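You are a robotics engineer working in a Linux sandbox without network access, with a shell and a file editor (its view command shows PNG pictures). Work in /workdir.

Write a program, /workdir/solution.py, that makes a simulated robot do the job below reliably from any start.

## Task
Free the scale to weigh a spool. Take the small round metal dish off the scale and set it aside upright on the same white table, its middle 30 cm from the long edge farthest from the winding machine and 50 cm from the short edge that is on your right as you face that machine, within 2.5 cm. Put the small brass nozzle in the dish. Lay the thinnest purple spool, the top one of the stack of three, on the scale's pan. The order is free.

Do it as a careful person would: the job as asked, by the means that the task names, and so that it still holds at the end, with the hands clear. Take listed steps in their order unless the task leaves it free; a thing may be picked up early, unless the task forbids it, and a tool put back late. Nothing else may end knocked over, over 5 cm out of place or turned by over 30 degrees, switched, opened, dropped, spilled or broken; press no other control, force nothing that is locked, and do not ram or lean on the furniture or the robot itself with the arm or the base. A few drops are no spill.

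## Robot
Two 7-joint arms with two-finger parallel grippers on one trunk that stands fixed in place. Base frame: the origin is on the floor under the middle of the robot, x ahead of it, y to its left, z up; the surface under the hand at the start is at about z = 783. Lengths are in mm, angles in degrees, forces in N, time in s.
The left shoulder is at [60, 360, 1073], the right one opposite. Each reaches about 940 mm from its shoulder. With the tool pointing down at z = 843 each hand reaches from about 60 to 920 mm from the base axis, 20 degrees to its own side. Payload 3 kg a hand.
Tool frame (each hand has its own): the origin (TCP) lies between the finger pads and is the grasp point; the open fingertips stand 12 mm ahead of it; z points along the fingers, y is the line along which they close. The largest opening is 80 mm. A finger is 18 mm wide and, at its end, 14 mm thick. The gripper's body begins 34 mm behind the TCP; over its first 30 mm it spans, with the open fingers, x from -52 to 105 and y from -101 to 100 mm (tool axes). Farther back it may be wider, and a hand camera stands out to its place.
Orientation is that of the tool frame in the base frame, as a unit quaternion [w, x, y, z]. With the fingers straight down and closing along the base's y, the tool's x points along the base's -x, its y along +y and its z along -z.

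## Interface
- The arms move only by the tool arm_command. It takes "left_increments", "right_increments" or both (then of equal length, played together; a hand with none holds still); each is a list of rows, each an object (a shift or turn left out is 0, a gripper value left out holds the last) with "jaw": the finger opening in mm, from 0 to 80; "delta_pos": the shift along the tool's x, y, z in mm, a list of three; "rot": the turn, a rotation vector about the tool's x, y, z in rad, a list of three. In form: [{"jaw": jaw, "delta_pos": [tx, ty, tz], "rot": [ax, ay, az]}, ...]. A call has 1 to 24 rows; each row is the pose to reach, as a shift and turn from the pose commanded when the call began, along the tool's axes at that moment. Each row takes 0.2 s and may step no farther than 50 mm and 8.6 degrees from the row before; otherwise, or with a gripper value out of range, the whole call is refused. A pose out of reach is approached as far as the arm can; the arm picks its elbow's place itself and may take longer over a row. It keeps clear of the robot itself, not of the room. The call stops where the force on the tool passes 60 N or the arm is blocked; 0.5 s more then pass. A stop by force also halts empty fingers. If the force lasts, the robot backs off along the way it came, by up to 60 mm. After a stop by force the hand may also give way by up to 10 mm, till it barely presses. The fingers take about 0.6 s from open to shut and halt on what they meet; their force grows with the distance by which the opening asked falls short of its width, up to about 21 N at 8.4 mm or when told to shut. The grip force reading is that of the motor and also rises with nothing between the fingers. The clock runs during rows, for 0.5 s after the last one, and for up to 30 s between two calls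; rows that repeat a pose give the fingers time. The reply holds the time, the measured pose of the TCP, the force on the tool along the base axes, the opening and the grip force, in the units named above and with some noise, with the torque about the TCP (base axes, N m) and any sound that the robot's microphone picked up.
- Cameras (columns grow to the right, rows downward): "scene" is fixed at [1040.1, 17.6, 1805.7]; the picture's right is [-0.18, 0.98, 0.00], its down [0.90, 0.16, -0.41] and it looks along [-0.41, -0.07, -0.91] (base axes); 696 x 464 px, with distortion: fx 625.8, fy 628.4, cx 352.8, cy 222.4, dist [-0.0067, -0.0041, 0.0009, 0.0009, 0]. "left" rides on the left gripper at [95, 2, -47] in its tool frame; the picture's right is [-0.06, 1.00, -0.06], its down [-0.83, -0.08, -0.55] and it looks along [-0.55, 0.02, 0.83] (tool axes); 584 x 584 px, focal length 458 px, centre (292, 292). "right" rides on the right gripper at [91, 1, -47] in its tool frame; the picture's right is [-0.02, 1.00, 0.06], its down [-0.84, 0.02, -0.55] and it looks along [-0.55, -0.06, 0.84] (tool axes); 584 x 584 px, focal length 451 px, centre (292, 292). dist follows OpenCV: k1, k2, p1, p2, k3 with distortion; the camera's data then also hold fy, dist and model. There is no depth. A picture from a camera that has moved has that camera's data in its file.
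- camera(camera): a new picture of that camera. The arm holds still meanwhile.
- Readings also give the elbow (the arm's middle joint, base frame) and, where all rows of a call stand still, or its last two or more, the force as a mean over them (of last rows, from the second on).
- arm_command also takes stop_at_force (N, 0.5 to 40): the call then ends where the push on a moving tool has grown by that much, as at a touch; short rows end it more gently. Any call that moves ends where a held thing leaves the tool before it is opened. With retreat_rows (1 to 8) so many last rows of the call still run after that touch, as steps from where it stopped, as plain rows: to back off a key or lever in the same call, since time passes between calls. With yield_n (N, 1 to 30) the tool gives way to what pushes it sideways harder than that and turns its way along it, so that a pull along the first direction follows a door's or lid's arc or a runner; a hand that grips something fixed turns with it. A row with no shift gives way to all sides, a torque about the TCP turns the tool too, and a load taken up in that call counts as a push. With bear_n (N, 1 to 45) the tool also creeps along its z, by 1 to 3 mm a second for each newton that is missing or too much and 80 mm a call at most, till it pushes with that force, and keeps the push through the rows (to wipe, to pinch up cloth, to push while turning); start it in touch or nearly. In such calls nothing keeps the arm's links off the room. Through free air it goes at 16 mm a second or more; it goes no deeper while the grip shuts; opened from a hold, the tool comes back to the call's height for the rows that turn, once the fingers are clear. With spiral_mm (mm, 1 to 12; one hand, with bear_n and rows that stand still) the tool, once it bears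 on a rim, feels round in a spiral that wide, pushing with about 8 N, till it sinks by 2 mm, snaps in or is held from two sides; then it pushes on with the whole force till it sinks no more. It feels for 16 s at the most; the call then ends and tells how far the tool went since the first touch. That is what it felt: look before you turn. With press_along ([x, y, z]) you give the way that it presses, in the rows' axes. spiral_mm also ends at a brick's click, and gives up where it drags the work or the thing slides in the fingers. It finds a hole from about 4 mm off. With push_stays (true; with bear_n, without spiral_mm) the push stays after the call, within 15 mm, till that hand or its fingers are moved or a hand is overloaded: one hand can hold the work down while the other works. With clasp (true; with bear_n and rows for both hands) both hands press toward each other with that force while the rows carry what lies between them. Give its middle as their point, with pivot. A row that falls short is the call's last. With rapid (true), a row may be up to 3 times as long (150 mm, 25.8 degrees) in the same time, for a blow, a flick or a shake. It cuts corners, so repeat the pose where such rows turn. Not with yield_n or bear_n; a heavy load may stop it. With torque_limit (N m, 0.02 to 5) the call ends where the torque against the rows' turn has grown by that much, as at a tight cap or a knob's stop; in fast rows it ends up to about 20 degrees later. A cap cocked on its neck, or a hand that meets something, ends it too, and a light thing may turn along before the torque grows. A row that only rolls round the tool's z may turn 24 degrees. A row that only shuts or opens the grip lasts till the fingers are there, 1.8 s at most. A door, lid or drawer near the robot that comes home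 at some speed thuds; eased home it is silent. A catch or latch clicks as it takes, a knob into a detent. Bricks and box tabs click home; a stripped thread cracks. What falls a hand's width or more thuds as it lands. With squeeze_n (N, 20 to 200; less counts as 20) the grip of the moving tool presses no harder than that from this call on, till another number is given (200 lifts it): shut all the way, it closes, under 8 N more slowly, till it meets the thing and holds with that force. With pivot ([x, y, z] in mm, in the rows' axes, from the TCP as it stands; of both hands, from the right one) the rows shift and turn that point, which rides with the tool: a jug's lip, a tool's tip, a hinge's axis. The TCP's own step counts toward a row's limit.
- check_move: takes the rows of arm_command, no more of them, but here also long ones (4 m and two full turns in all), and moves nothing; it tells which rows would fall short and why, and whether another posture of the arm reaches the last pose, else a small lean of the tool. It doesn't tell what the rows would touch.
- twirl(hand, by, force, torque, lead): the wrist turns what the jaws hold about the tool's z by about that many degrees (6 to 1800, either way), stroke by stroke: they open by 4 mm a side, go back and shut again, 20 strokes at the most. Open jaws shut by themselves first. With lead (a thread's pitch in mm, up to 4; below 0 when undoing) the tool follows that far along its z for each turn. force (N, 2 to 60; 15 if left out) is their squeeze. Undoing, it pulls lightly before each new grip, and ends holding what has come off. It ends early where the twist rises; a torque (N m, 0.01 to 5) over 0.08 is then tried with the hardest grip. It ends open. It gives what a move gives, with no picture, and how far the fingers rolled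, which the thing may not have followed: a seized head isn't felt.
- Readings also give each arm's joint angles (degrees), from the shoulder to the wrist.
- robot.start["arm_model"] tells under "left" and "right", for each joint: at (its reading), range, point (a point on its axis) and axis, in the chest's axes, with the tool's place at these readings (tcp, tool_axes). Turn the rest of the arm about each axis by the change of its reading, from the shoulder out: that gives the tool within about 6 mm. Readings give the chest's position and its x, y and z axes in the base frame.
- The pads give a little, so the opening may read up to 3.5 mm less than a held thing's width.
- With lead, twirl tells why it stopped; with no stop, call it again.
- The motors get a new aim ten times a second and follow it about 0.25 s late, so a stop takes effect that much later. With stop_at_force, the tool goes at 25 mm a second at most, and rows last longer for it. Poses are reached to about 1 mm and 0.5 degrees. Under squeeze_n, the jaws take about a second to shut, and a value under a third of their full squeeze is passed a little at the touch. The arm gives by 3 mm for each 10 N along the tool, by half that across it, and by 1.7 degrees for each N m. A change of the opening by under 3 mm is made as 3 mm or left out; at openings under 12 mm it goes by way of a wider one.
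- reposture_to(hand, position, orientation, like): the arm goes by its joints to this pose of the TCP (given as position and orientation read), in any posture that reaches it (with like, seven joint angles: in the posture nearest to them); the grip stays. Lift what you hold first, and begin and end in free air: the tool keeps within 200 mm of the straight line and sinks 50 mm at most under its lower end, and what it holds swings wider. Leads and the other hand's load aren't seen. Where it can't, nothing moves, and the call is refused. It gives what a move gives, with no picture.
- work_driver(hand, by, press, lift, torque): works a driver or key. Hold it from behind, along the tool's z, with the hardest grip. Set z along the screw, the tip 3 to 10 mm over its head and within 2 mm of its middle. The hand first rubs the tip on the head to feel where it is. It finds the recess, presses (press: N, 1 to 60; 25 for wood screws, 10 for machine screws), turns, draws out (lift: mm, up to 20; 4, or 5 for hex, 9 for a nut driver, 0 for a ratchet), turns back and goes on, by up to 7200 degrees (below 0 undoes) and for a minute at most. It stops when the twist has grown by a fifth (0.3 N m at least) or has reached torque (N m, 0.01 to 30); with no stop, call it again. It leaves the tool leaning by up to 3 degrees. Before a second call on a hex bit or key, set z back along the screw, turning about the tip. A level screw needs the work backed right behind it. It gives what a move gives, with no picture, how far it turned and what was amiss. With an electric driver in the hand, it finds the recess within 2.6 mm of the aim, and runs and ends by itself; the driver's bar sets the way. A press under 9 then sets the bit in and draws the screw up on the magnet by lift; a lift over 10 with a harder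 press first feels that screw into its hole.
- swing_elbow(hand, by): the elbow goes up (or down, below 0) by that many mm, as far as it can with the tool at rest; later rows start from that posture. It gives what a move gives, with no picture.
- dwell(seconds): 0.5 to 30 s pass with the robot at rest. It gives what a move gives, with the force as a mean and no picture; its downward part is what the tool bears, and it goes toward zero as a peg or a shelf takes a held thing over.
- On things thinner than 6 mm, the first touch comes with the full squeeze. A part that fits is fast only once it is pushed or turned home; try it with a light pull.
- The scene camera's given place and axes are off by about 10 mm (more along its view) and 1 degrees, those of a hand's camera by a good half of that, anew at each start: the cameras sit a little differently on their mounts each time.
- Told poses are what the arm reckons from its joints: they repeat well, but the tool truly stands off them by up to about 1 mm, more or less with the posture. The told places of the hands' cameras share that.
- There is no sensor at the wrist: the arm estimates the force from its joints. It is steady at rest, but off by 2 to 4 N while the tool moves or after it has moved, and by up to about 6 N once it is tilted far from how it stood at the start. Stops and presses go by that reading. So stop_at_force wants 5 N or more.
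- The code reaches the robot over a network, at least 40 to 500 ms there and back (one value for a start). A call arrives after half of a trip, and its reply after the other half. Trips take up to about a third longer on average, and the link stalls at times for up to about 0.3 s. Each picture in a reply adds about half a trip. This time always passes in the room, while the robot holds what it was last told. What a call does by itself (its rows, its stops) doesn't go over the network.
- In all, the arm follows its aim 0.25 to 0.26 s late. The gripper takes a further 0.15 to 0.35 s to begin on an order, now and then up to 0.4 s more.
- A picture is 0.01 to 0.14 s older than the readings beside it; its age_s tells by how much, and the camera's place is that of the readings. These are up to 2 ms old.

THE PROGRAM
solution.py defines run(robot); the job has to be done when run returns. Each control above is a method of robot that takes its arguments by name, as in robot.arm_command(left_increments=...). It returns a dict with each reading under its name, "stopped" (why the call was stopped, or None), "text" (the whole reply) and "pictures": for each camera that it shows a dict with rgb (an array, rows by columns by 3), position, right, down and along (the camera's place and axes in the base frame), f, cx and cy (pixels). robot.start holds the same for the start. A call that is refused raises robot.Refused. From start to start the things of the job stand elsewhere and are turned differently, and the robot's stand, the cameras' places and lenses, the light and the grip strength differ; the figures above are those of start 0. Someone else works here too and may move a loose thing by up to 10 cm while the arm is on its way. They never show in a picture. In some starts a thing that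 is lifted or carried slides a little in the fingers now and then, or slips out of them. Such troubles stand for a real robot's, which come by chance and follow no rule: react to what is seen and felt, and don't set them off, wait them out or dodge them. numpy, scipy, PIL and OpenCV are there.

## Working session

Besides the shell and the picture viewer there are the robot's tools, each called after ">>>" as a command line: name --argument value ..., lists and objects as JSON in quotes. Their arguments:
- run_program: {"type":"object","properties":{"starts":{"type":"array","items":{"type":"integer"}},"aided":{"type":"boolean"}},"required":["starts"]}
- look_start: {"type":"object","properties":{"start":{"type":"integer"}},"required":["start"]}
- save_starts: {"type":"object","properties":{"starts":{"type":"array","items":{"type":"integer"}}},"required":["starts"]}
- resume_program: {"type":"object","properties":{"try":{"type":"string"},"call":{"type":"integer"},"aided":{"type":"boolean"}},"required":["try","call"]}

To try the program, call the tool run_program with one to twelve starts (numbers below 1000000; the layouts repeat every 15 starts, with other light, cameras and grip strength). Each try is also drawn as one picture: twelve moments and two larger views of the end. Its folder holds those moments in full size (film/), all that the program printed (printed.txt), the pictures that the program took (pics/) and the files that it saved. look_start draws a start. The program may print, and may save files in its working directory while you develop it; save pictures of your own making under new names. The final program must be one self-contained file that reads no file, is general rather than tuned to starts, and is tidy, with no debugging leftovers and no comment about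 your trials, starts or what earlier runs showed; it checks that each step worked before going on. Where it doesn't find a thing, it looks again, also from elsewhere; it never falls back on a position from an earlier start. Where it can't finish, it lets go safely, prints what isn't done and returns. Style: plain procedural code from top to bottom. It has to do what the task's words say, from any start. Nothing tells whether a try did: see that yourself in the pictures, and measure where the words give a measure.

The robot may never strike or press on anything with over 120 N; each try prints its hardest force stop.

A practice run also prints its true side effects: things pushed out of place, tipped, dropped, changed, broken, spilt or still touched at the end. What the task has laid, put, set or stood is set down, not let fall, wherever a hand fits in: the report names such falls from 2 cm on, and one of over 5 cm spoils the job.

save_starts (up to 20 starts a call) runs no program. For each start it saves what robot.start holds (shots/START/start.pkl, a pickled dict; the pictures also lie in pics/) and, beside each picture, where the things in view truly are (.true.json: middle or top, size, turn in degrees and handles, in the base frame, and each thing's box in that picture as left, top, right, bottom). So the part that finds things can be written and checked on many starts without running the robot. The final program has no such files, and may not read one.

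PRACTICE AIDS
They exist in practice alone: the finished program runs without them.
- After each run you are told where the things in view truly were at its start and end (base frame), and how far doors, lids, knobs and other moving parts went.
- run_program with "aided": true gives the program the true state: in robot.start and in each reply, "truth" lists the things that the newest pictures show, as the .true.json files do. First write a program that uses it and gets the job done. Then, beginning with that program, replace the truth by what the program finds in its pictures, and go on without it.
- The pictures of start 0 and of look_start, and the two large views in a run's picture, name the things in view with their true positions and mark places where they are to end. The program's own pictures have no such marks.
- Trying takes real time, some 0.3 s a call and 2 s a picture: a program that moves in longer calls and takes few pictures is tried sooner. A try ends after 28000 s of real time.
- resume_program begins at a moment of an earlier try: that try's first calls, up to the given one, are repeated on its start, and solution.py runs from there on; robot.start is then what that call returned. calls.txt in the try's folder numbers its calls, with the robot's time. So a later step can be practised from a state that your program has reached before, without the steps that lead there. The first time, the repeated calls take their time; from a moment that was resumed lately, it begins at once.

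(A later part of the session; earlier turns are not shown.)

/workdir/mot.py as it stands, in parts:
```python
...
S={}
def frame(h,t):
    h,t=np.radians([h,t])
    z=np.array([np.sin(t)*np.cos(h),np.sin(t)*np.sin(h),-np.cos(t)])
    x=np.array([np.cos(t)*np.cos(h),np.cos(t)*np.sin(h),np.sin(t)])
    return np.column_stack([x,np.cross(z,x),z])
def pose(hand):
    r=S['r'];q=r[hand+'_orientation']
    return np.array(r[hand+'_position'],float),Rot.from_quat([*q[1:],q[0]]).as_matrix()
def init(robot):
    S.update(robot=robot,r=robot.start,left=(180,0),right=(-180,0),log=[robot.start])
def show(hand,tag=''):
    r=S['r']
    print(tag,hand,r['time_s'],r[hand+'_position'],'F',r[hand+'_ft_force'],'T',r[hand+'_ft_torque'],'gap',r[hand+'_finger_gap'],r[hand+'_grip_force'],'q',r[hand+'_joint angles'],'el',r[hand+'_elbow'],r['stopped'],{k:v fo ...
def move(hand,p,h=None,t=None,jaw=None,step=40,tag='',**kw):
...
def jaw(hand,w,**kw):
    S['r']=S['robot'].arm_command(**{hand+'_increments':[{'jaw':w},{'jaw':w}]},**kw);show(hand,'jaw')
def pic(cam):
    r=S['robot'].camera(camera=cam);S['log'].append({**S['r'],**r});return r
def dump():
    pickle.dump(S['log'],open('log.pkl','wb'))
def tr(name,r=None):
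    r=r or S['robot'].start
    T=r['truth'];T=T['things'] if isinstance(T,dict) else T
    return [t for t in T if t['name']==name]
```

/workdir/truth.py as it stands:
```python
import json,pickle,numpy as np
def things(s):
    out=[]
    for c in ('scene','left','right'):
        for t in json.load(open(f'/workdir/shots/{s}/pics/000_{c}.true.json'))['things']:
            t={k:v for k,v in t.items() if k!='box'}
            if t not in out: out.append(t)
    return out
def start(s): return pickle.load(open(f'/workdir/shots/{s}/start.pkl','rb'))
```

View /workdir/pics/a.png

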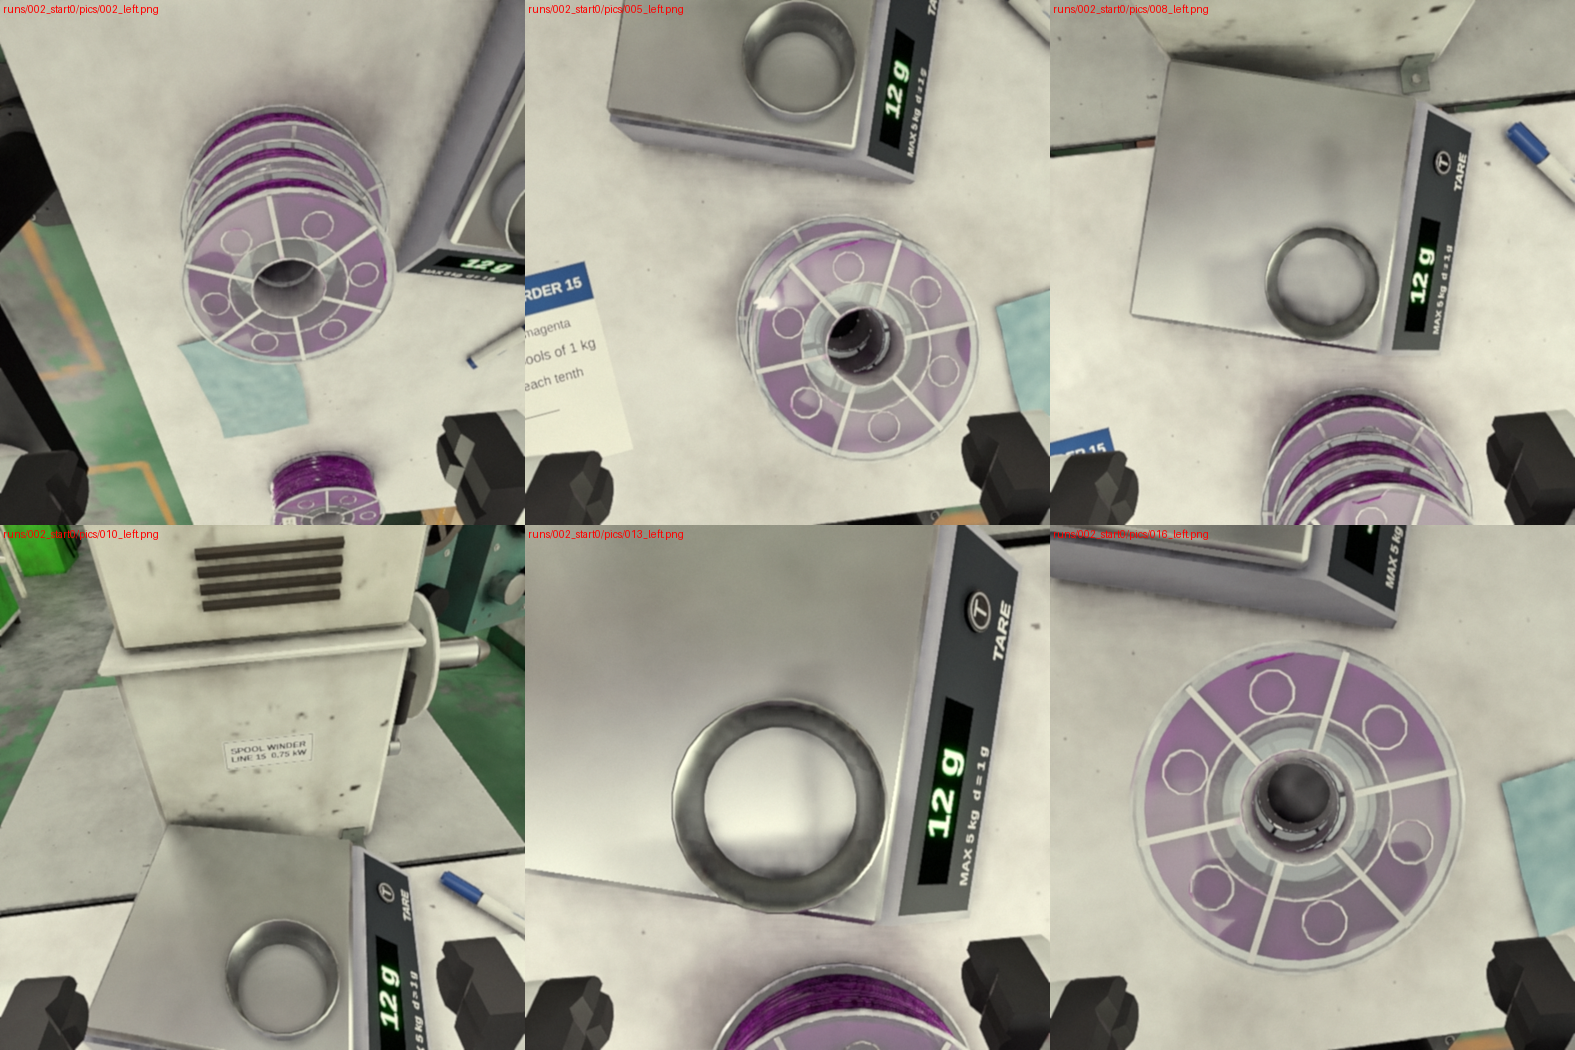

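View /workdir/pics/b.png

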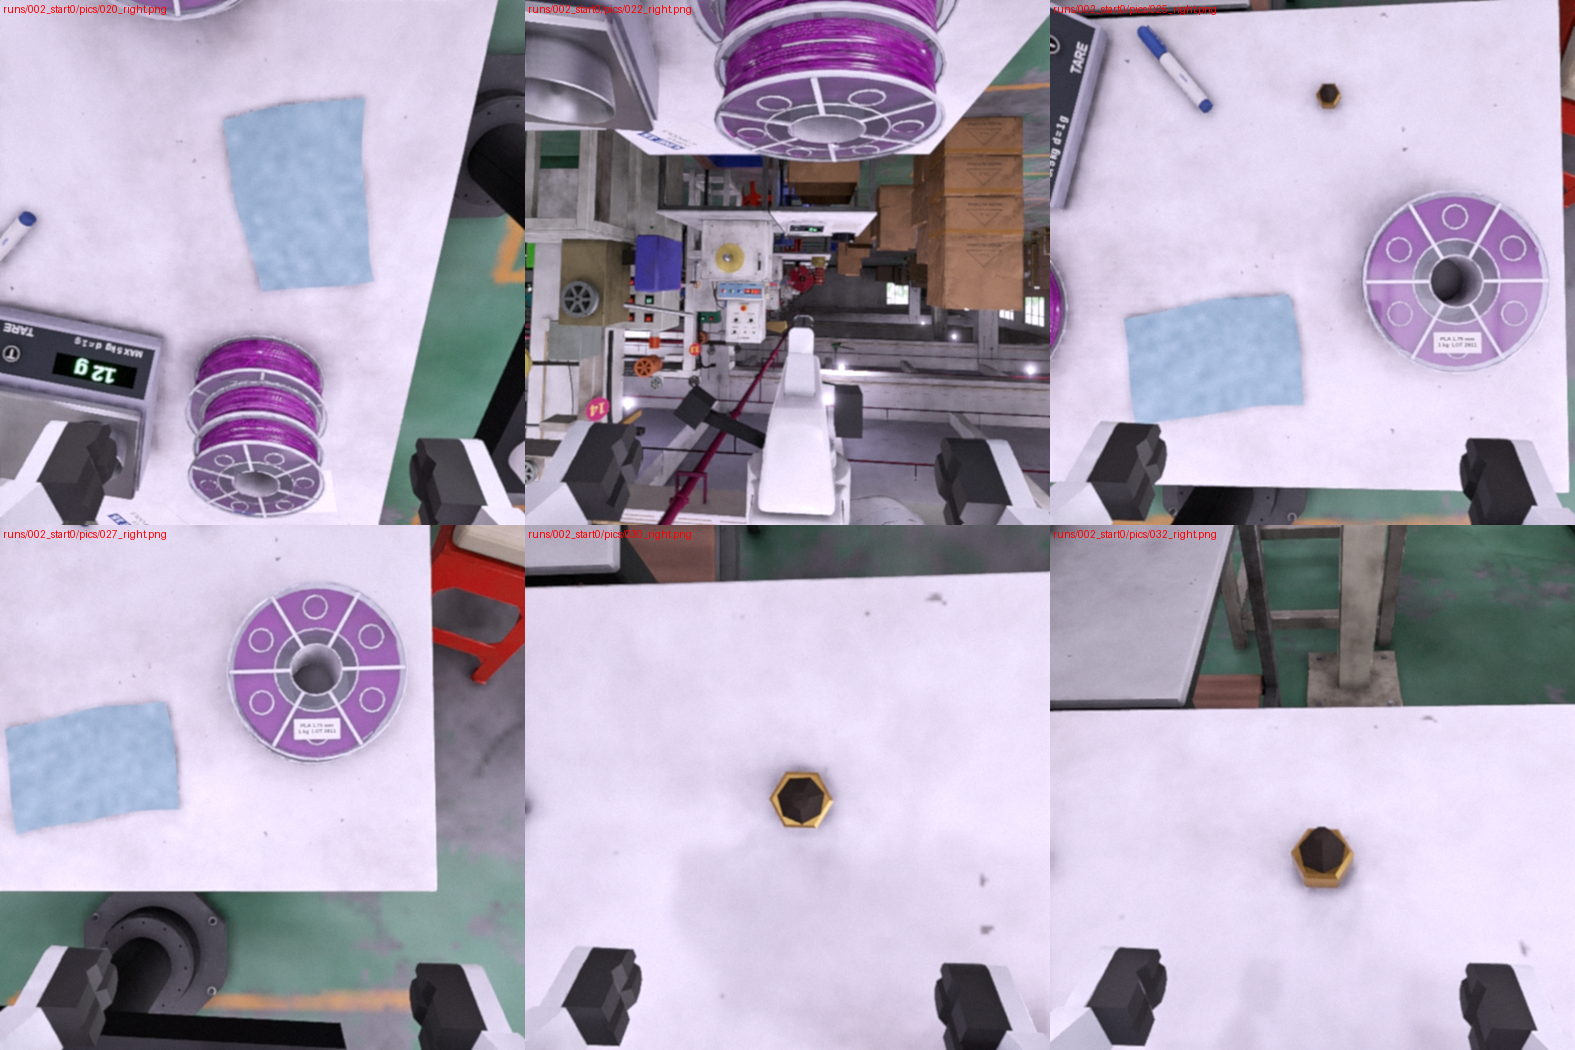

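```bash
cd /workdir && cat > geo.py <<'E'
import json,numpy as np,cv2
np.set_printoptions(precision=1,suppress=True,linewidth=200)
def load(p):
    c=json.load(open(p+'.json'));c={k:(np.array(v) if isinstance(v,list) else v) for k,v in c.items()}
    c['rgb']=cv2.imread(p+'.png')[...,::-1].copy();return c
def ray(c,u,v):
    d=c['right']*(u-c['cx'])/c['f']+c['down']*(v-c['cy'])/c.get('fy',c['f'])+c['along'];return d/np.linalg.norm(d)
def hit(c,u,v,val,ax=2):
    d=ray(c,u,v);return c['position']+d*(val-c['position'][ax])/d[ax]
def tri(*obs):
    A=0;b=0
    for c,u,v in obs:
        d=ray(c,u,v);M=np.eye(3)-np.outer(d,d);A=A+M;b=b+M@c['position']
    return np.linalg.solve(A,b)
E
python3 -c "
from geo import *
P='runs/002_start0/pics/'
a=load(P+'008_left');b=load(P+'010_left');c=load(P+'013_left');d=load(P+'016_left')
print('foot',hit(a,(1400-1050)/.9,66/.9,783),hit(a,(1300-1050)/.9,77/.9,783),hit(b,340/.9,(838-525)/.9,783),tri((a,(1432-1050)/.9,55/.9),(b,362/.9,(828-525)/.9)))
for x in (1000,1020,1040): print(x,hit(b,100/.9,(672-525)/.9,x,0),hit(b,424/.9,(643-525)/.9,x,0),hit(b,120/.9,(680-525)/.9,x,0),hit(b,408/.9,(652-525)/.9,x,0),hit(b,167/.9,(822-525)/.9,x,0),hit(b,372/.9,(830-525)/.9,x,0))
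print('dish',np.linalg.norm(hit(c,(672-525)/.9,280/.9,907)-hit(c,(886-525)/.9,280/.9,907)),np.linalg.norm(hit(c,(705-525)/.9,280/.9,872)-hit(c,(856-525)/.9,280/.9,872)))
for l,r in ((1131,1464),(1143,1452),(1241,1354),(1206,1390)):print('spool',np.linalg.norm(hit(d,(l-1050)/.9,280/.9,939)-hit(d,(r-1050)/.9,280/.9,939)))
ims=[]
for n,(x,y,w) in (('032_right',(250,315,110)),('030_right',(252,250,110)),('022_right',(0,0,150)),('022_right',(200,0,280)),):
    ims.append(cv2.resize(load(P+n)['rgb'][y:y+w,x:x+w,::-1],(400,400),interpolation=cv2.INTER_CUBIC))
top=np.hstack(ims)
bot=np.hstack([cv2.resize(load(P+'022_right')['rgb'][330:580,150:400,::-1],(464,464),interpolation=cv2.INTER_CUBIC),load('shots/19/pics/000_scene')['rgb'][...,::-1],np.zeros((464,440,3),np.uint8)])
cv2.imwrite('pics/a.png',np.vstack([top,bot]))
"
```

```text
foot [1047.1   60.9  783. ] [1042.8  173.4  783. ] [1046.    60.5  783. ] [1050.7   28.5  795.5]
1000 [1000.   300.6 1090.2] [1000.    23.7 1093.5] [1000.   286.2 1081.4] [1000.    36.2 1086.4] [1000.   283.5  898.1] [1000.    35.3  850.6]
1020 [1020.   307.9 1080.4] [1020.    14.3 1083.9] [1020.   292.7 1071.1] [1020.    27.5 1076.4] [1020.   289.7  876.6] [1020.    26.6  826.3]
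1040 [1040.   315.2 1070.5] [1040.     4.8 1074.3] [1040.   299.1 1060.7] [1040.    18.8 1066.3] [1040.   296.   855.2] [1040.    17.8  802. ]
dish 95.82540332424644 80.43223790344949
spool 172.96131380891657
spool 160.49457147603948
spool 58.69010473098718
spool 95.57101481846104
```

View /workdir/pics/a.png

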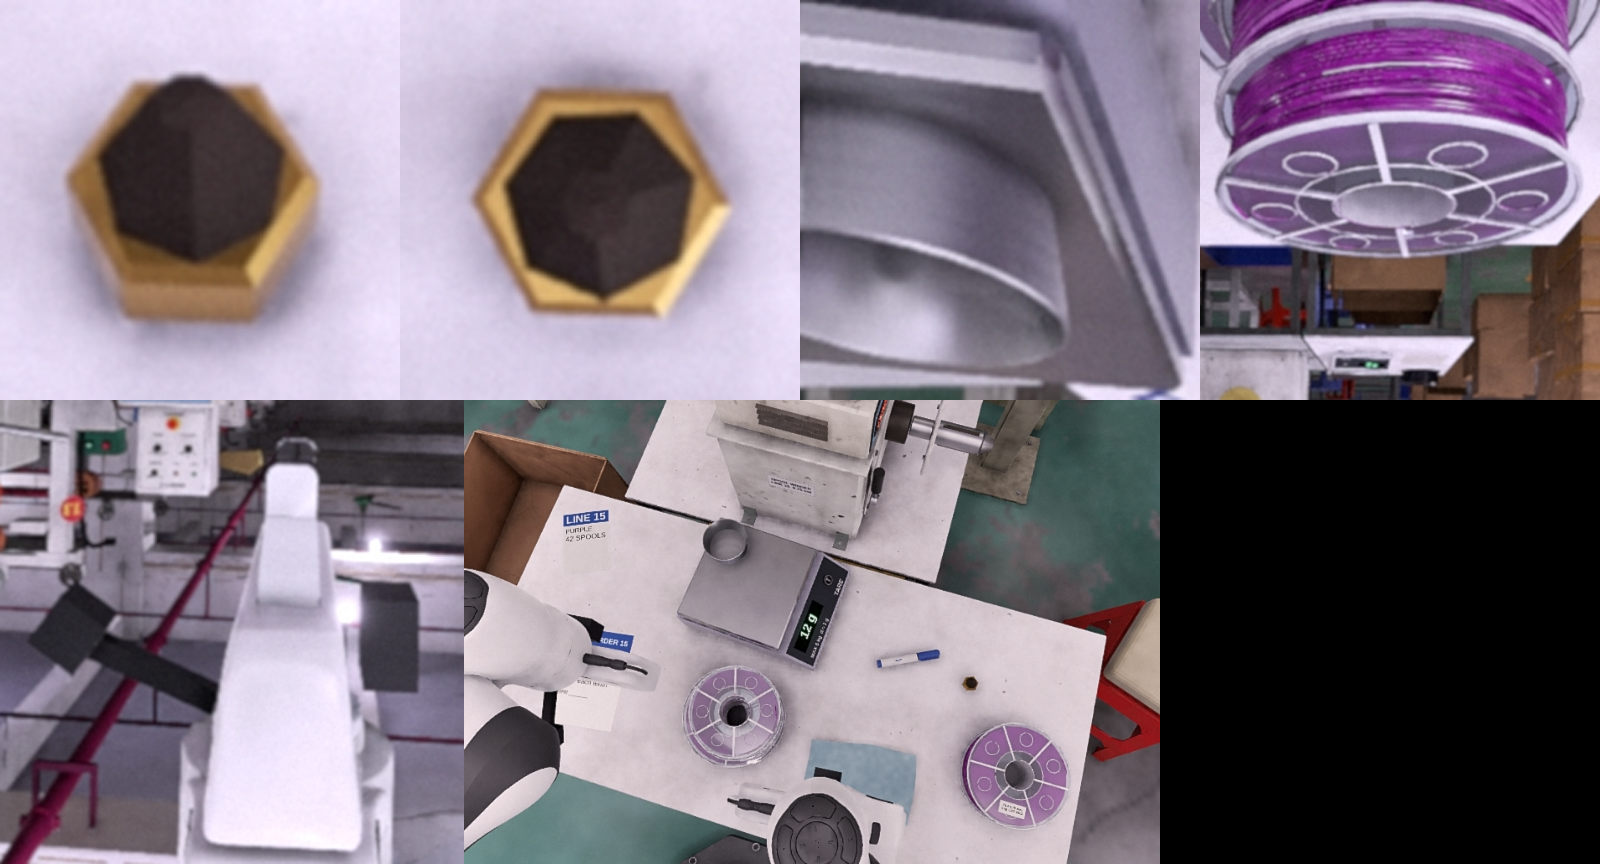

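```bash
cd /workdir && sed -i 's/^def frame(h,t):/def frame(h,t):\n    return frame0(h,t)@Rot.from_rotvec([0,0,0]).as_matrix() if not S.get("roll") else Rot.from_rotvec(np.radians(S["roll"])*np.array([np.cos(np.radians(h)),np.sin(np.radians(h)),0])).as_matrix()@frame0(h,t)\ndef frame0(h,t):/' mot.py && sed -i "s/,'q',r\[hand+'_joint angles'\],'el',r\[hand+'_elbow'\]//" mot.py && cat mot.py > solution.py; cat >> solution.py <<'E'
def st(name,cam):
    r=pic(cam);print('   >>',[(t['centre'],t['tilt'],t['foot_top_z']) for t in tr(name,r) if t['size'][2]<45 or t['tilt']])
def run(robot):
    init(robot)
    d=np.array(tr('sample pan')[0]['centre']);n=np.array(tr('brass nozzle')[0]['centre'])
    s=np.array(max(tr('filament spool'),key=lambda t:t['centre'][2])['centre'])
    Z=np.array([0,0,1.])
    L='left'
    jaw(L,0);pic(L);jaw(L,80)
    g=s+[-54,0,20]
    move(L,g+80*Z,90,0);pic(L)
    for depth in (4,12,21):
        move(L,g+20*Z);move(L,g-depth*Z,step=5,stop_at_force=10);jaw(L,0);st('filament spool',L)
        move(L,g+(25-depth)*Z,step=8);st('filament spool',L)
        S['r']=robot.dwell(seconds=2);show(L);st('filament spool',L)
        move(L,g-depth*Z,step=3,stop_at_force=10);jaw(L,80);move(L,g+30*Z);st('filament spool',L)
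    move(L,g+120*Z)
    g=d+[0,43,8]
    move(L,g+130*Z,0,15,jaw=36)
    S['roll']=-5;move(L,g+100*Z);S['roll']=-10;move(L,g+60*Z);st('sample pan',L)
    print(pose(L)[1].round(2))
    move(L,g,step=5,stop_at_force=10);st('sample pan',L);jaw(L,0);st('sample pan',L)
    move(L,g+30*Z,step=10);st('sample pan',L)
    move(L,g+30*Z+[0,-240,0],step=20);st('sample pan',L)
    e=np.array([671,-65+43,783+26])
    move(L,[e[0]+40,e[1]-43,g[2]+30],step=20)
    S['r']=robot.dwell(seconds=2);show(L);st('sample pan',L);pic('scene')
    e=e+[40,-83,0]
    move(L,e+100*Z);move(L,e+15*Z,step=20);move(L,e-6*Z,step=1.5,stop_at_force=6);st('sample pan',L);jaw(L,30);st('sample pan',L)
    move(L,e+250*Z);st('sample pan',L);move(L,[520,300,1150])
    S['roll']=0
    H='right'
    g=np.array([n[0],n[1],783+14])
    move(H,g+200*Z,0,12);move(H,g+40*Z,jaw=55);st('brass nozzle',H)
    move(H,g-8*Z,step=1.5,stop_at_force=6);p=pose(H)[0]
    move(H,p+4*Z);jaw(H,0);st('brass nozzle',H)
    move(H,g+60*Z,step=15);st('brass nozzle',H)
    d=np.array(tr('sample pan',pic('scene'))[0]['centre']);e=np.array([d[0],d[1],g[2]])
    move(H,e+60*Z,step=20);st('brass nozzle',H)
    move(H,e+15*Z,step=5,stop_at_force=8);move(H,e-5*Z,step=1.5,stop_at_force=6);st('brass nozzle',H);jaw(H,36);st('sample pan',H)
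    move(H,e+100*Z,step=15);st('sample pan',H);st('brass nozzle',H)
    dump();print(' '*3000)
E
```

```text
(no output)
```

>>> run_program --starts '[0]' --aided true

```text
start 0: the program crashed; ended at 112 s after 83 calls; force stops 0; side effects: none; picture: runs/003_start0/film.png
truly, at the start (base frame, mm): sample pan middle [811.0, 167.0, 889.0], turned 130.0 degrees; weighing table top top [672.0, 60.0, 783.0], turned -88.0 degrees; brass nozzle middle [869.0, -293.0, 800.0], turned 30.0 degrees; filament spool middle [585.0, 140.0, 919.0], turned -22.0 degrees; counting scale pan top [880.0, 203.0, 871.0], turned -13.0 degrees; filament spool middle [585.0, 144.0, 874.0], turned -84.0 degrees; filament spool middle [590.0, 141.0, 816.0], turned -97.0 degrees; work order middle [554.0, 461.0, 783.0], its own corners [[438.0, 516.0, 783.0], [463.0, 371.0, 783.0], [670.0, 406.0, 783.0], [645.0, 552.0, 784.0]], 100% lying open; cleaning rag middle [535.0, -152.0, 784.0], its own corners [[444.0, -55.0, 784.0], [481.0, -269.0, 784.0], [620.0, -248.0, 784.0], [583.0, -34.0, 784.0]], 100% lying open
truly, at the end (base frame, mm): sample pan middle [892.0, 202.0, 889.0], turned 132.0 degrees; weighing table top top [672.0, 60.0, 783.0], turned -88.0 degrees; brass nozzle middle [873.0, -225.0, 800.0], turned 25.0 degrees; filament spool middle [586.0, 140.0, 919.0], turned -21.0 degrees; counting scale pan top [880.0, 203.0, 871.0], turned -13.0 degrees; marker pen middle [906.0, -96.0, 792.0], turned 41.0 degrees; counting scale tare key middle [914.0, 41.0, 836.0], slid to -0.0 (shut 0.0, open 2.0); counting scale middle [872.0, 168.0, 827.0], turned -13.0 degrees; filament spool middle [585.0, 144.0, 874.0], turned -84.0 degrees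; cleaning rag middle [535.0, -152.0, 784.0], its own corners [[444.0, -55.0, 784.0], [481.0, -269.0, 784.0], [620.0, -248.0, 784.0], [583.0, -34.0, 784.0]], 100% lying open; filament spool middle [590.0, 141.0, 816.0], turned -97.0 degrees; filament spool middle [642.0, -438.0, 816.0], turned -88.0 degrees; work order middle [554.0, 461.0, 783.0], its own corners [[438.0, 516.0, 783.0], [463.0, 371.0, 783.0], [670.0, 406.0, 783.0], [645.0, 552.0, 784.0]], 100% lying open
truly, parts that move: counting scale tare key slides from 0 (shut) to 2 (open) mm: -0 at the start, -0 to -0 on the way, -0 at the end; line fifteen winder spindle turns from 0 (shut) to 360 (open) degrees: 0 at the start, 0 to 0 on the way, 0 at the end
.7] F [0.7, -2.1, 2.2] T [0.2, 0.0, -0.05] gap 29.4 0.1 None {}
   >> [([892.0, 202.0, 889.0], 0, [871.0, 907.0])]
 err 1.6 0.3 left 83.1 [710.3, -103.6, 1058.5] F [-0.4, 1.8, -0.4] T [-0.08, 0.0, -0.03] gap 30.0 0.0 None {}
   >> [([892.0, 202.0, 889.0], 0, [871.0, 907.0])]
 err 1.7 0.4 left 86.3 [519.8, 300.0, 1148.3] F [1.4, -0.1, 0.2] T [0.14, 0.18, -0.06] gap 30.0 0.0 None {}
 err 0.5 0.3 right 92.6 [868.5, -293.1, 996.9] F [1.2, -1.0, 2.2] T [0.1, 0.1, -0.15] gap 79.9 0.1 None {}
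 err 1.0 0.4 right 94.2 [869.9, -292.6, 836.8] F [2.6, -0.9, -0.3] T [0.07, 0.28, 0.02] gap 55.0 0.1 None {}
   >> [([869.0, -293.0, 800.0], 0, [783.0, 817.0])]
 err 8.2 0.2 right 101.9 [869.1, -292.2, 797.2] F [1.4, -0.4, -1.1] T [0.13, -0.01, -0.11] gap 55.0 0.0 stopped in row 7 (right hand): the force on the tool changed by as much as was asked; the commanded pose now lies on the row's line, as far along as the tool got {}
 err 0.6 0.2 right 102.7 [869.2, -292.2, 800.6] F [1.0, -1.8, 0.2] T [0.26, 0.04, -0.1] gap 55.0 0.0 None {}
jaw right 104.4 [869.3, -292.1, 800.7] F [1.0, -1.6, 0.4] T [0.26, 0.05, -0.11] gap 30.8 20.9 None {}
   >> [([869.0, -292.0, 800.0], 0, [783.0, 817.0])]
 err 1.1 0.6 right 106.0 [869.3, -293.7, 856.2] F [0.8, -0.2, -1.9] T [0.19, -0.1, -0.15] gap 30.8 21.1 None {}
   >> [([869.0, -294.0, 856.0], 0, [839.0, 874.0])]
 err 389.4 0.1 right 108.2 [874.5, -187.0, 856.7] F [1.0, 0.2, 0.6] T [0.1, -0.04, -0.23] gap 0.0 16.7 stopped in row 6 (right hand): the held thing left the tool; the commanded pose is now the measured one {}
   >> [([873.0, -225.0, 800.0], 0, [783.0, 817.0])]
Traceback (most recent call last):
  File "solution.py", line 82, in run
    move(H,e+15*Z,step=5,stop_at_force=8);move(H,e-5*Z,step=1.5,stop_at_force=6);st('brass nozzle',H);jaw(H,36);st('sample pan',H)
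    ~~~~^^^^^^^^^^^^^^^^^^^^^^^^^^^^^^^^^
  File "solution.py", line 28, in move
    S['r']=S['robot'].arm_command(**{hand+'_increments':rows},**kw)
           ~~~~~~~~~~~~~~~~~~~~~~^^^^^^^^^^^^^^^^^^^^^^^^^^^^^^^^^^
Refused: row 1 steps farther than a row can; nothing moved
```

```bash
cd /workdir && d=$(ls -d runs/* | tail -1); cut -c1-260 $d/printed.txt | sed 's/ T \[[^]]*\]//; s/None {}//' | grep -v '^ *$'; ls $d/pics | grep png | tr '\n' ' '
```

```text
jaw left 1.6 [521.9, 246.5, 1137.1] F [0.0, 0.0, 0.0] gap 0.0 16.8 
jaw left 3.7 [521.9, 246.5, 1137.1] F [0.0, 0.0, 0.0] gap 79.9 0.0 
 err 0.3 0.4 left 6.7 [530.8, 139.8, 1018.9] F [0.4, 1.9, 1.0] gap 79.9 0.0 
 err 0.8 0.5 left 8.0 [530.6, 140.5, 959.4] F [1.5, -0.1, 1.3] gap 79.9 0.0 
 err 0.6 0.3 left 9.6 [531.3, 139.9, 934.5] F [0.8, 0.0, 1.7] gap 79.9 0.0 
jaw left 11.3 [531.1, 139.9, 934.4] F [-0.3, 0.0, 1.4] gap 55.7 21.3 
   >> [([585.0, 140.0, 919.0], 0, [899.0, 939.0])]
 err 0.2 0.6 left 12.9 [531.2, 140.1, 960.0] F [-0.2, 0.8, -6.6] gap 55.7 20.5 
   >> [([585.0, 139.0, 945.0], 0, [924.0, 965.0])]
 left 15.8 [531.2, 140.0, 960.0] F [-0.2, 0.8, -6.4] gap 55.7 21.0 
   >> [([585.0, 139.0, 945.0], 0, [924.0, 965.0])]
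 err 0.4 0.4 left 18.4 [530.6, 139.9, 935.1] F [0.7, 0.9, -4.2] gap 55.7 20.5 
jaw left 20.1 [531.2, 140.1, 935.5] F [0.7, 1.7, 0.7] gap 79.7 0.1 
 err 0.3 0.4 left 21.0 [531.3, 140.1, 968.9] F [1.0, 1.1, -0.6] gap 79.7 0.1 
   >> [([585.0, 140.0, 919.0], 0, [899.0, 939.0])]
 err 1.2 0.2 left 22.1 [530.1, 139.2, 958.7] F [0.6, 1.2, 1.0] gap 79.7 0.1 
 err 0.4 0.2 left 24.1 [531.1, 140.4, 926.9] F [0.5, -0.2, 1.8] gap 79.7 0.0 
jaw left 26.1 [530.9, 140.4, 926.9] F [-1.2, -0.2, 1.2] gap 55.9 20.7 
   >> [([585.0, 141.0, 919.0], 0, [899.0, 939.0])]
 err 0.8 0.6 left 27.7 [531.5, 140.0, 952.6] F [-0.6, 0.0, -7.5] gap 55.9 21.3 
   >> [([585.0, 140.0, 944.0], 1, [923.0, 965.0])]
 left 30.6 [531.6, 140.0, 952.4] F [-0.6, -0.1, -7.5] gap 55.9 20.8 
   >> [([586.0, 140.0, 944.0], 1, [923.0, 965.0])]
 err 1.1 0.4 left 33.2 [531.9, 140.6, 926.8] F [-0.3, 0.0, -2.9] gap 55.9 21.0 
jaw left 34.7 [531.5, 140.2, 926.8] F [-0.2, 0.3, 1.4] gap 79.8 0.0 
 err 0.9 0.2 left 35.8 [530.1, 140.1, 969.0] F [0.8, 0.6, -0.9] gap 79.8 0.0 
   >> [([586.0, 139.0, 919.0], 0, [899.0, 939.0])]
 err 1.0 0.4 left 36.8 [531.8, 140.2, 959.5] F [0.7, 0.9, 1.5] gap 79.8 0.0 
 err 0.5 0.4 left 39.3 [531.4, 139.8, 917.9] F [0.1, 0.2, 1.2] gap 79.8 0.1 
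jaw left 41.2 [531.1, 139.8, 917.9] F [0.7, -0.2, 0.9] gap 55.9 21.0 
   >> [([585.0, 140.0, 919.0], 0, [899.0, 939.0])]
 err 1.0 0.4 left 42.9 [530.2, 139.6, 942.6] F [-0.4, 0.4, -8.1] gap 55.9 21.2 
   >> [([584.0, 140.0, 943.0], 1, [922.0, 964.0])]
 left 45.8 [530.3, 139.8, 942.6] F [-0.4, 0.4, -8.1] gap 55.9 20.9 
   >> [([584.0, 140.0, 943.0], 1, [922.0, 964.0])]
 err 0.8 0.3 left 48.4 [531.8, 140.1, 918.1] F [0.0, 1.0, -5.7] gap 55.9 21.2 
jaw left 49.9 [531.6, 139.9, 918.1] F [-0.2, 1.5, -0.5] gap 79.8 0.0 
 err 0.5 0.2 left 50.9 [530.5, 139.8, 969.0] F [0.4, 0.3, -0.6] gap 79.8 0.1 
   >> [([586.0, 140.0, 919.0], 0, [899.0, 939.0])]
 err 0.7 0.2 left 52.4 [531.1, 140.7, 1058.9] F [-0.3, 1.2, -0.6] gap 79.8 0.0 
 err 0.4 0.1 left 55.6 [811.0, 210.4, 1027.1] F [-0.8, 0.3, -0.5] gap 36.3 0.1 
 err 1.3 0.3 left 56.5 [811.3, 209.8, 998.2] F [0.9, -0.3, -0.3] gap 36.3 0.0 
 err 1.6 0.2 left 57.6 [810.8, 209.7, 955.4] F [0.9, 0.6, -0.2] gap 36.3 0.1 
   >> [([864.0, 190.0, 889.0], 0, [871.0, 907.0])]
[[ 0.97  0.    0.26]
 [ 0.05 -0.98 -0.17]
 [ 0.25  0.18 -0.95]]
 err 0.4 0.3 left 60.9 [810.7, 210.3, 896.9] F [0.0, 1.2, 1.3] gap 36.3 0.0 
   >> [([892.0, 202.0, 889.0], 0, [871.0, 907.0])]
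jaw left 62.5 [810.7, 210.3, 896.9] F [0.0, 1.2, 1.2] gap 0.0 16.2 
   >> [([892.0, 202.0, 889.0], 0, [871.0, 907.0])]
 err 1.2 0.2 left 64.2 [811.5, 211.0, 926.6] F [-0.5, 0.2, -1.1] gap 0.0 15.7 
   >> [([892.0, 202.0, 889.0], 0, [871.0, 907.0])]
 err 1.6 0.2 left 67.7 [810.0, -30.3, 928.2] F [1.1, 1.6, -0.7] gap 0.0 15.7 
   >> [([892.0, 202.0, 889.0], 0, [871.0, 907.0])]
 err 1.2 0.2 left 69.7 [711.9, -65.1, 926.2] F [1.6, 0.5, 0.6] gap 0.0 16.0 
 left 72.3 [711.5, -65.6, 926.5] F [1.7, 0.7, 0.2] gap 0.0 15.7 
   >> [([892.0, 202.0, 889.0], 0, [871.0, 907.0])]
 err 0.7 0.3 left 73.8 [711.4, -104.9, 909.6] F [0.6, 1.1, 1.0] gap 0.0 15.8 
 err 1.0 0.2 left 75.5 [710.6, -105.9, 824.3] F [0.4, -0.9, -0.4] gap 0.0 15.9 
 err 1.2 0.2 left 79.1 [711.9, -104.8, 802.3] F [-0.3, 0.2, 0.7] gap 0.0 15.6 
   >> [([892.0, 202.0, 889.0], 0, [871.0, 907.0])]
jaw left 80.8 [711.6, -104.8, 802.7] F [0.7, -2.1, 2.2] gap 29.4 0.1 
   >> [([892.0, 202.0, 889.0], 0, [871.0, 907.0])]
 err 1.6 0.3 left 83.1 [710.3, -103.6, 1058.5] F [-0.4, 1.8, -0.4] gap 30.0 0.0 
   >> [([892.0, 202.0, 889.0], 0, [871.0, 907.0])]
 err 1.7 0.4 left 86.3 [519.8, 300.0, 1148.3] F [1.4, -0.1, 0.2] gap 30.0 0.0 
 err 0.5 0.3 right 92.6 [868.5, -293.1, 996.9] F [1.2, -1.0, 2.2] gap 79.9 0.1 
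 err 1.0 0.4 right 94.2 [869.9, -292.6, 836.8] F [2.6, -0.9, -0.3] gap 55.0 0.1 
   >> [([869.0, -293.0, 800.0], 0, [783.0, 817.0])]
 err 8.2 0.2 right 101.9 [869.1, -292.2, 797.2] F [1.4, -0.4, -1.1] gap 55.0 0.0 stopped in row 7 (right hand): the force on the tool changed by as much as was asked; the commanded pose now lies on the row's line, as far along as the too
 err 0.6 0.2 right 102.7 [869.2, -292.2, 800.6] F [1.0, -1.8, 0.2] gap 55.0 0.0 
jaw right 104.4 [869.3, -292.1, 800.7] F [1.0, -1.6, 0.4] gap 30.8 20.9 
   >> [([869.0, -292.0, 800.0], 0, [783.0, 817.0])]
 err 1.1 0.6 right 106.0 [869.3, -293.7, 856.2] F [0.8, -0.2, -1.9] gap 30.8 21.1 
   >> [([869.0, -294.0, 856.0], 0, [839.0, 874.0])]
 err 389.4 0.1 right 108.2 [874.5, -187.0, 856.7] F [1.0, 0.2, 0.6] gap 0.0 16.7 stopped in row 6 (right hand): the held thing left the tool; the commanded pose is now the measured one {}
   >> [([873.0, -225.0, 800.0], 0, [783.0, 817.0])]
Traceback (most recent call last):
  File "solution.py", line 82, in run
    move(H,e+15*Z,step=5,stop_at_force=8);move(H,e-5*Z,step=1.5,stop_at_force=6);st('brass nozzle',H);jaw(H,36);st('sample pan',H)
    ~~~~^^^^^^^^^^^^^^^^^^^^^^^^^^^^^^^^^
  File "solution.py", line 28, in move
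    S['r']=S['robot'].arm_command(**{hand+'_increments':rows},**kw)
           ~~~~~~~~~~~~~~~~~~~~~~^^^^^^^^^^^^^^^^^^^^^^^^^^^^^^^^^^
Refused: row 1 steps farther than a row can; nothing moved
000_left.png 000_right.png 000_scene.png 002_left.png 006_left.png 010_left.png 013_left.png 015_left.png 020_left.png 025_left.png 027_left.png 030_left.png 035_left.png 040_left.png 042_left.png 044_left.png 049_left.png 055_left.png 058_left.png 060_left.png 062_left.png 065_left.png 068_left.png 069_scene.png 074_left.png 076_left.png 078_left.png 085_right.png 091_right.png 094_right.png 095_scene.png 097_right.png 
```

```bash
cd /workdir && python3 -c "
from geo import *
im=cv2.imread('start0/pics/000_scene.png');cv2.imwrite('pics/a.png',cv2.resize(im[250:285,320:530],None,fx=5,fy=5,interpolation=cv2.INTER_CUBIC))
a=np.radians(-88);u=np.array([np.cos(a),np.sin(a)]);v=np.array([-u[1],u[0]])
print(np.array([672,60])+15*v+125*u)
c=load('start0/pics/000_scene');print(hit(c,333,267,783),hit(c,123,91,783),hit(c,14,405,783), np.array([672,60])-285*v+625*u,np.array([672,60])+285*v+625*u)
c=load('runs/002_start0/pics/027_right');print(hit(c,437/.9,(890-525)/.9,783),hit(c,10/.9,(890-525)/.9,783))
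"
```

```text
[691.4 -64.4]
[672.3 -83.7 783. ] [ 383. -564.  783.] [ 989.7 -537.3  783. ] [ 409.  -574.6] [ 978.6 -554.7]
[ 385.6 -581.3  783. ] [371.6 -41.3 783. ]
```

View /workdir/pics/a.png

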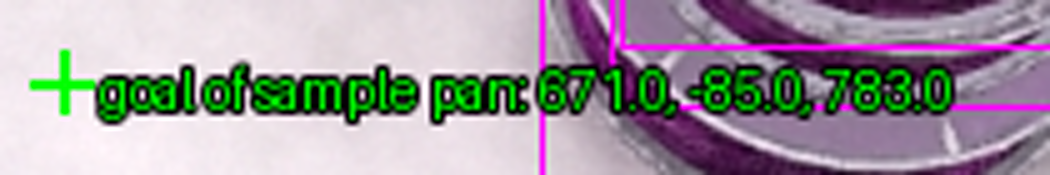

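>>> look_start --start 1

```text
time_s: 0.0
left_position: [510.1, 252.3, 1219.7]
left_orientation: [0.0, 0.0, 1.0, 0.0]
left_ft_force: [0.0, 0.0, 0.0]
left_ft_torque: [0.0, 0.0, 0.0]
left_finger_gap: 80.0
left_grip_force: 0.0
left_joint angles: [6.0, -17.8, 6.3, 115.7, 1.9, 81.9, 11.8]
left_elbow: [41.0, 353.1, 1399.0]
right_position: [522.9, -220.2, 1160.7]
right_orientation: [0.001, 0.0, 1.0, 0.0]
right_ft_force: [0.0, 0.0, 0.0]
right_ft_torque: [0.0, 0.0, 0.0]
right_finger_gap: 80.0
right_grip_force: 0.0
right_joint angles: [8.3, -14.1, 7.8, 120.7, 1.9, 73.1, 15.2]
right_elbow: [60.8, -348.9, 1399.1]
chest position: [0.1, 0.0, 1072.9]
chest axes: [[1.0, -0.0004, 0.0], [0.0004, 1.0, 0.0], [0.0, 0.0, 1.0]]
pictures: runs/004_start1/pics/000_scene.png, runs/004_start1/pics/000_right.png, runs/004_start1/pics/000_left.png
```

>>> look_start --start 2

```text
time_s: 0.0
left_position: [580.9, 168.2, 1131.7]
left_orientation: [0.0, 0.0, 1.0, 0.0]
left_ft_force: [0.0, 0.0, 0.0]
left_ft_torque: [0.0, 0.0, 0.0]
left_finger_gap: 80.0
left_grip_force: 0.0
left_joint angles: [15.3, -0.9, 4.9, 110.5, 0.1, 70.3, 20.1]
left_elbow: [132.8, 333.1, 1390.0]
right_position: [640.0, -279.6, 1218.8]
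right_orientation: [0.001, 0.001, 1.0, 0.0]
right_ft_force: [0.0, 0.0, 0.0]
right_ft_torque: [0.0, 0.0, 0.0]
right_finger_gap: 80.0
right_grip_force: 0.0
right_joint angles: [5.2, 4.5, 2.9, 91.2, -0.2, 84.2, 8.2]
right_elbow: [165.9, -346.0, 1381.8]
chest position: [-0.1, 0.1, 1072.8]
chest axes: [[1.0, -0.0004, 0.0], [0.0004, 1.0, 0.0], [0.0, 0.0, 1.0]]
pictures: runs/005_start2/pics/000_scene.png, runs/005_start2/pics/000_right.png, runs/005_start2/pics/000_left.png
```

>>> look_start --start 13

```text
time_s: 0.0
left_position: [465.7, 299.3, 1212.8]
left_orientation: [0.001, 0.001, 1.0, 0.001]
left_ft_force: [0.0, 0.0, 0.0]
left_ft_torque: [0.0, 0.0, 0.0]
left_finger_gap: 80.0
left_grip_force: 0.0
left_joint angles: [3.1, -27.1, 4.4, 125.1, 1.9, 81.8, 6.6]
left_elbow: [-10.9, 358.0, 1391.9]
right_position: [566.6, -172.5, 1135.7]
right_orientation: [0.001, 0.0, 1.0, 0.0]
right_ft_force: [0.0, 0.0, 0.0]
right_ft_torque: [0.0, 0.0, 0.0]
right_finger_gap: 80.0
right_grip_force: 0.1
right_joint angles: [15.3, -3.6, 4.9, 113.2, 0.3, 70.4, 20.1]
right_elbow: [118.1, -336.9, 1394.0]
chest position: [0.1, -0.0, 1073.0]
chest axes: [[1.0, 0.0, 0.0], [0.0, 1.0, 0.0], [0.0, 0.0, 1.0]]
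pictures: runs/006_start13/pics/000_scene.png, runs/006_start13/pics/000_right.png, runs/006_start13/pics/000_left.png
```

```bash
cd /workdir && python3 -c "
from geo import *
from truth import *
o=[]
for d,s in (('004_start1',1),('005_start2',2),('006_start13',13)):
    t=[t for t in things(s) if 'table' in t['name']][0]
    a=np.radians(t['yaw']);u=np.array([np.cos(a),np.sin(a)]);v=np.array([-u[1],u[0]])
    g=np.array(t['top'][:2])+15*v+125*u
    print(s,g,'28/48:',np.array(t['top'][:2])-5*v+145*u)
    c=load(f'runs/{d}/pics/000_scene');q=np.r_[g,t['top'][2]]-c['position'];x=int(c['cx']+c['f']*(q@c['right'])/(q@c['along']));y=int(c['cy']+c['f']*(q@c['down'])/(q@c['along']))
    o.append(cv2.resize(c['rgb'][y-25:y+15,x-30:x+200,::-1],None,fx=4,fy=4,interpolation=cv2.INTER_CUBIC))
cv2.imwrite('pics/a.png',np.vstack(o))
"
```

```text
1 [ 669.8 -107.2] 28/48: [ 649.5 -126.9]
2 [ 647.7 -198.9] 28/48: [ 625.4 -216.3]
13 [690.  -27.7] 28/48: [672.2 -49.7]
```

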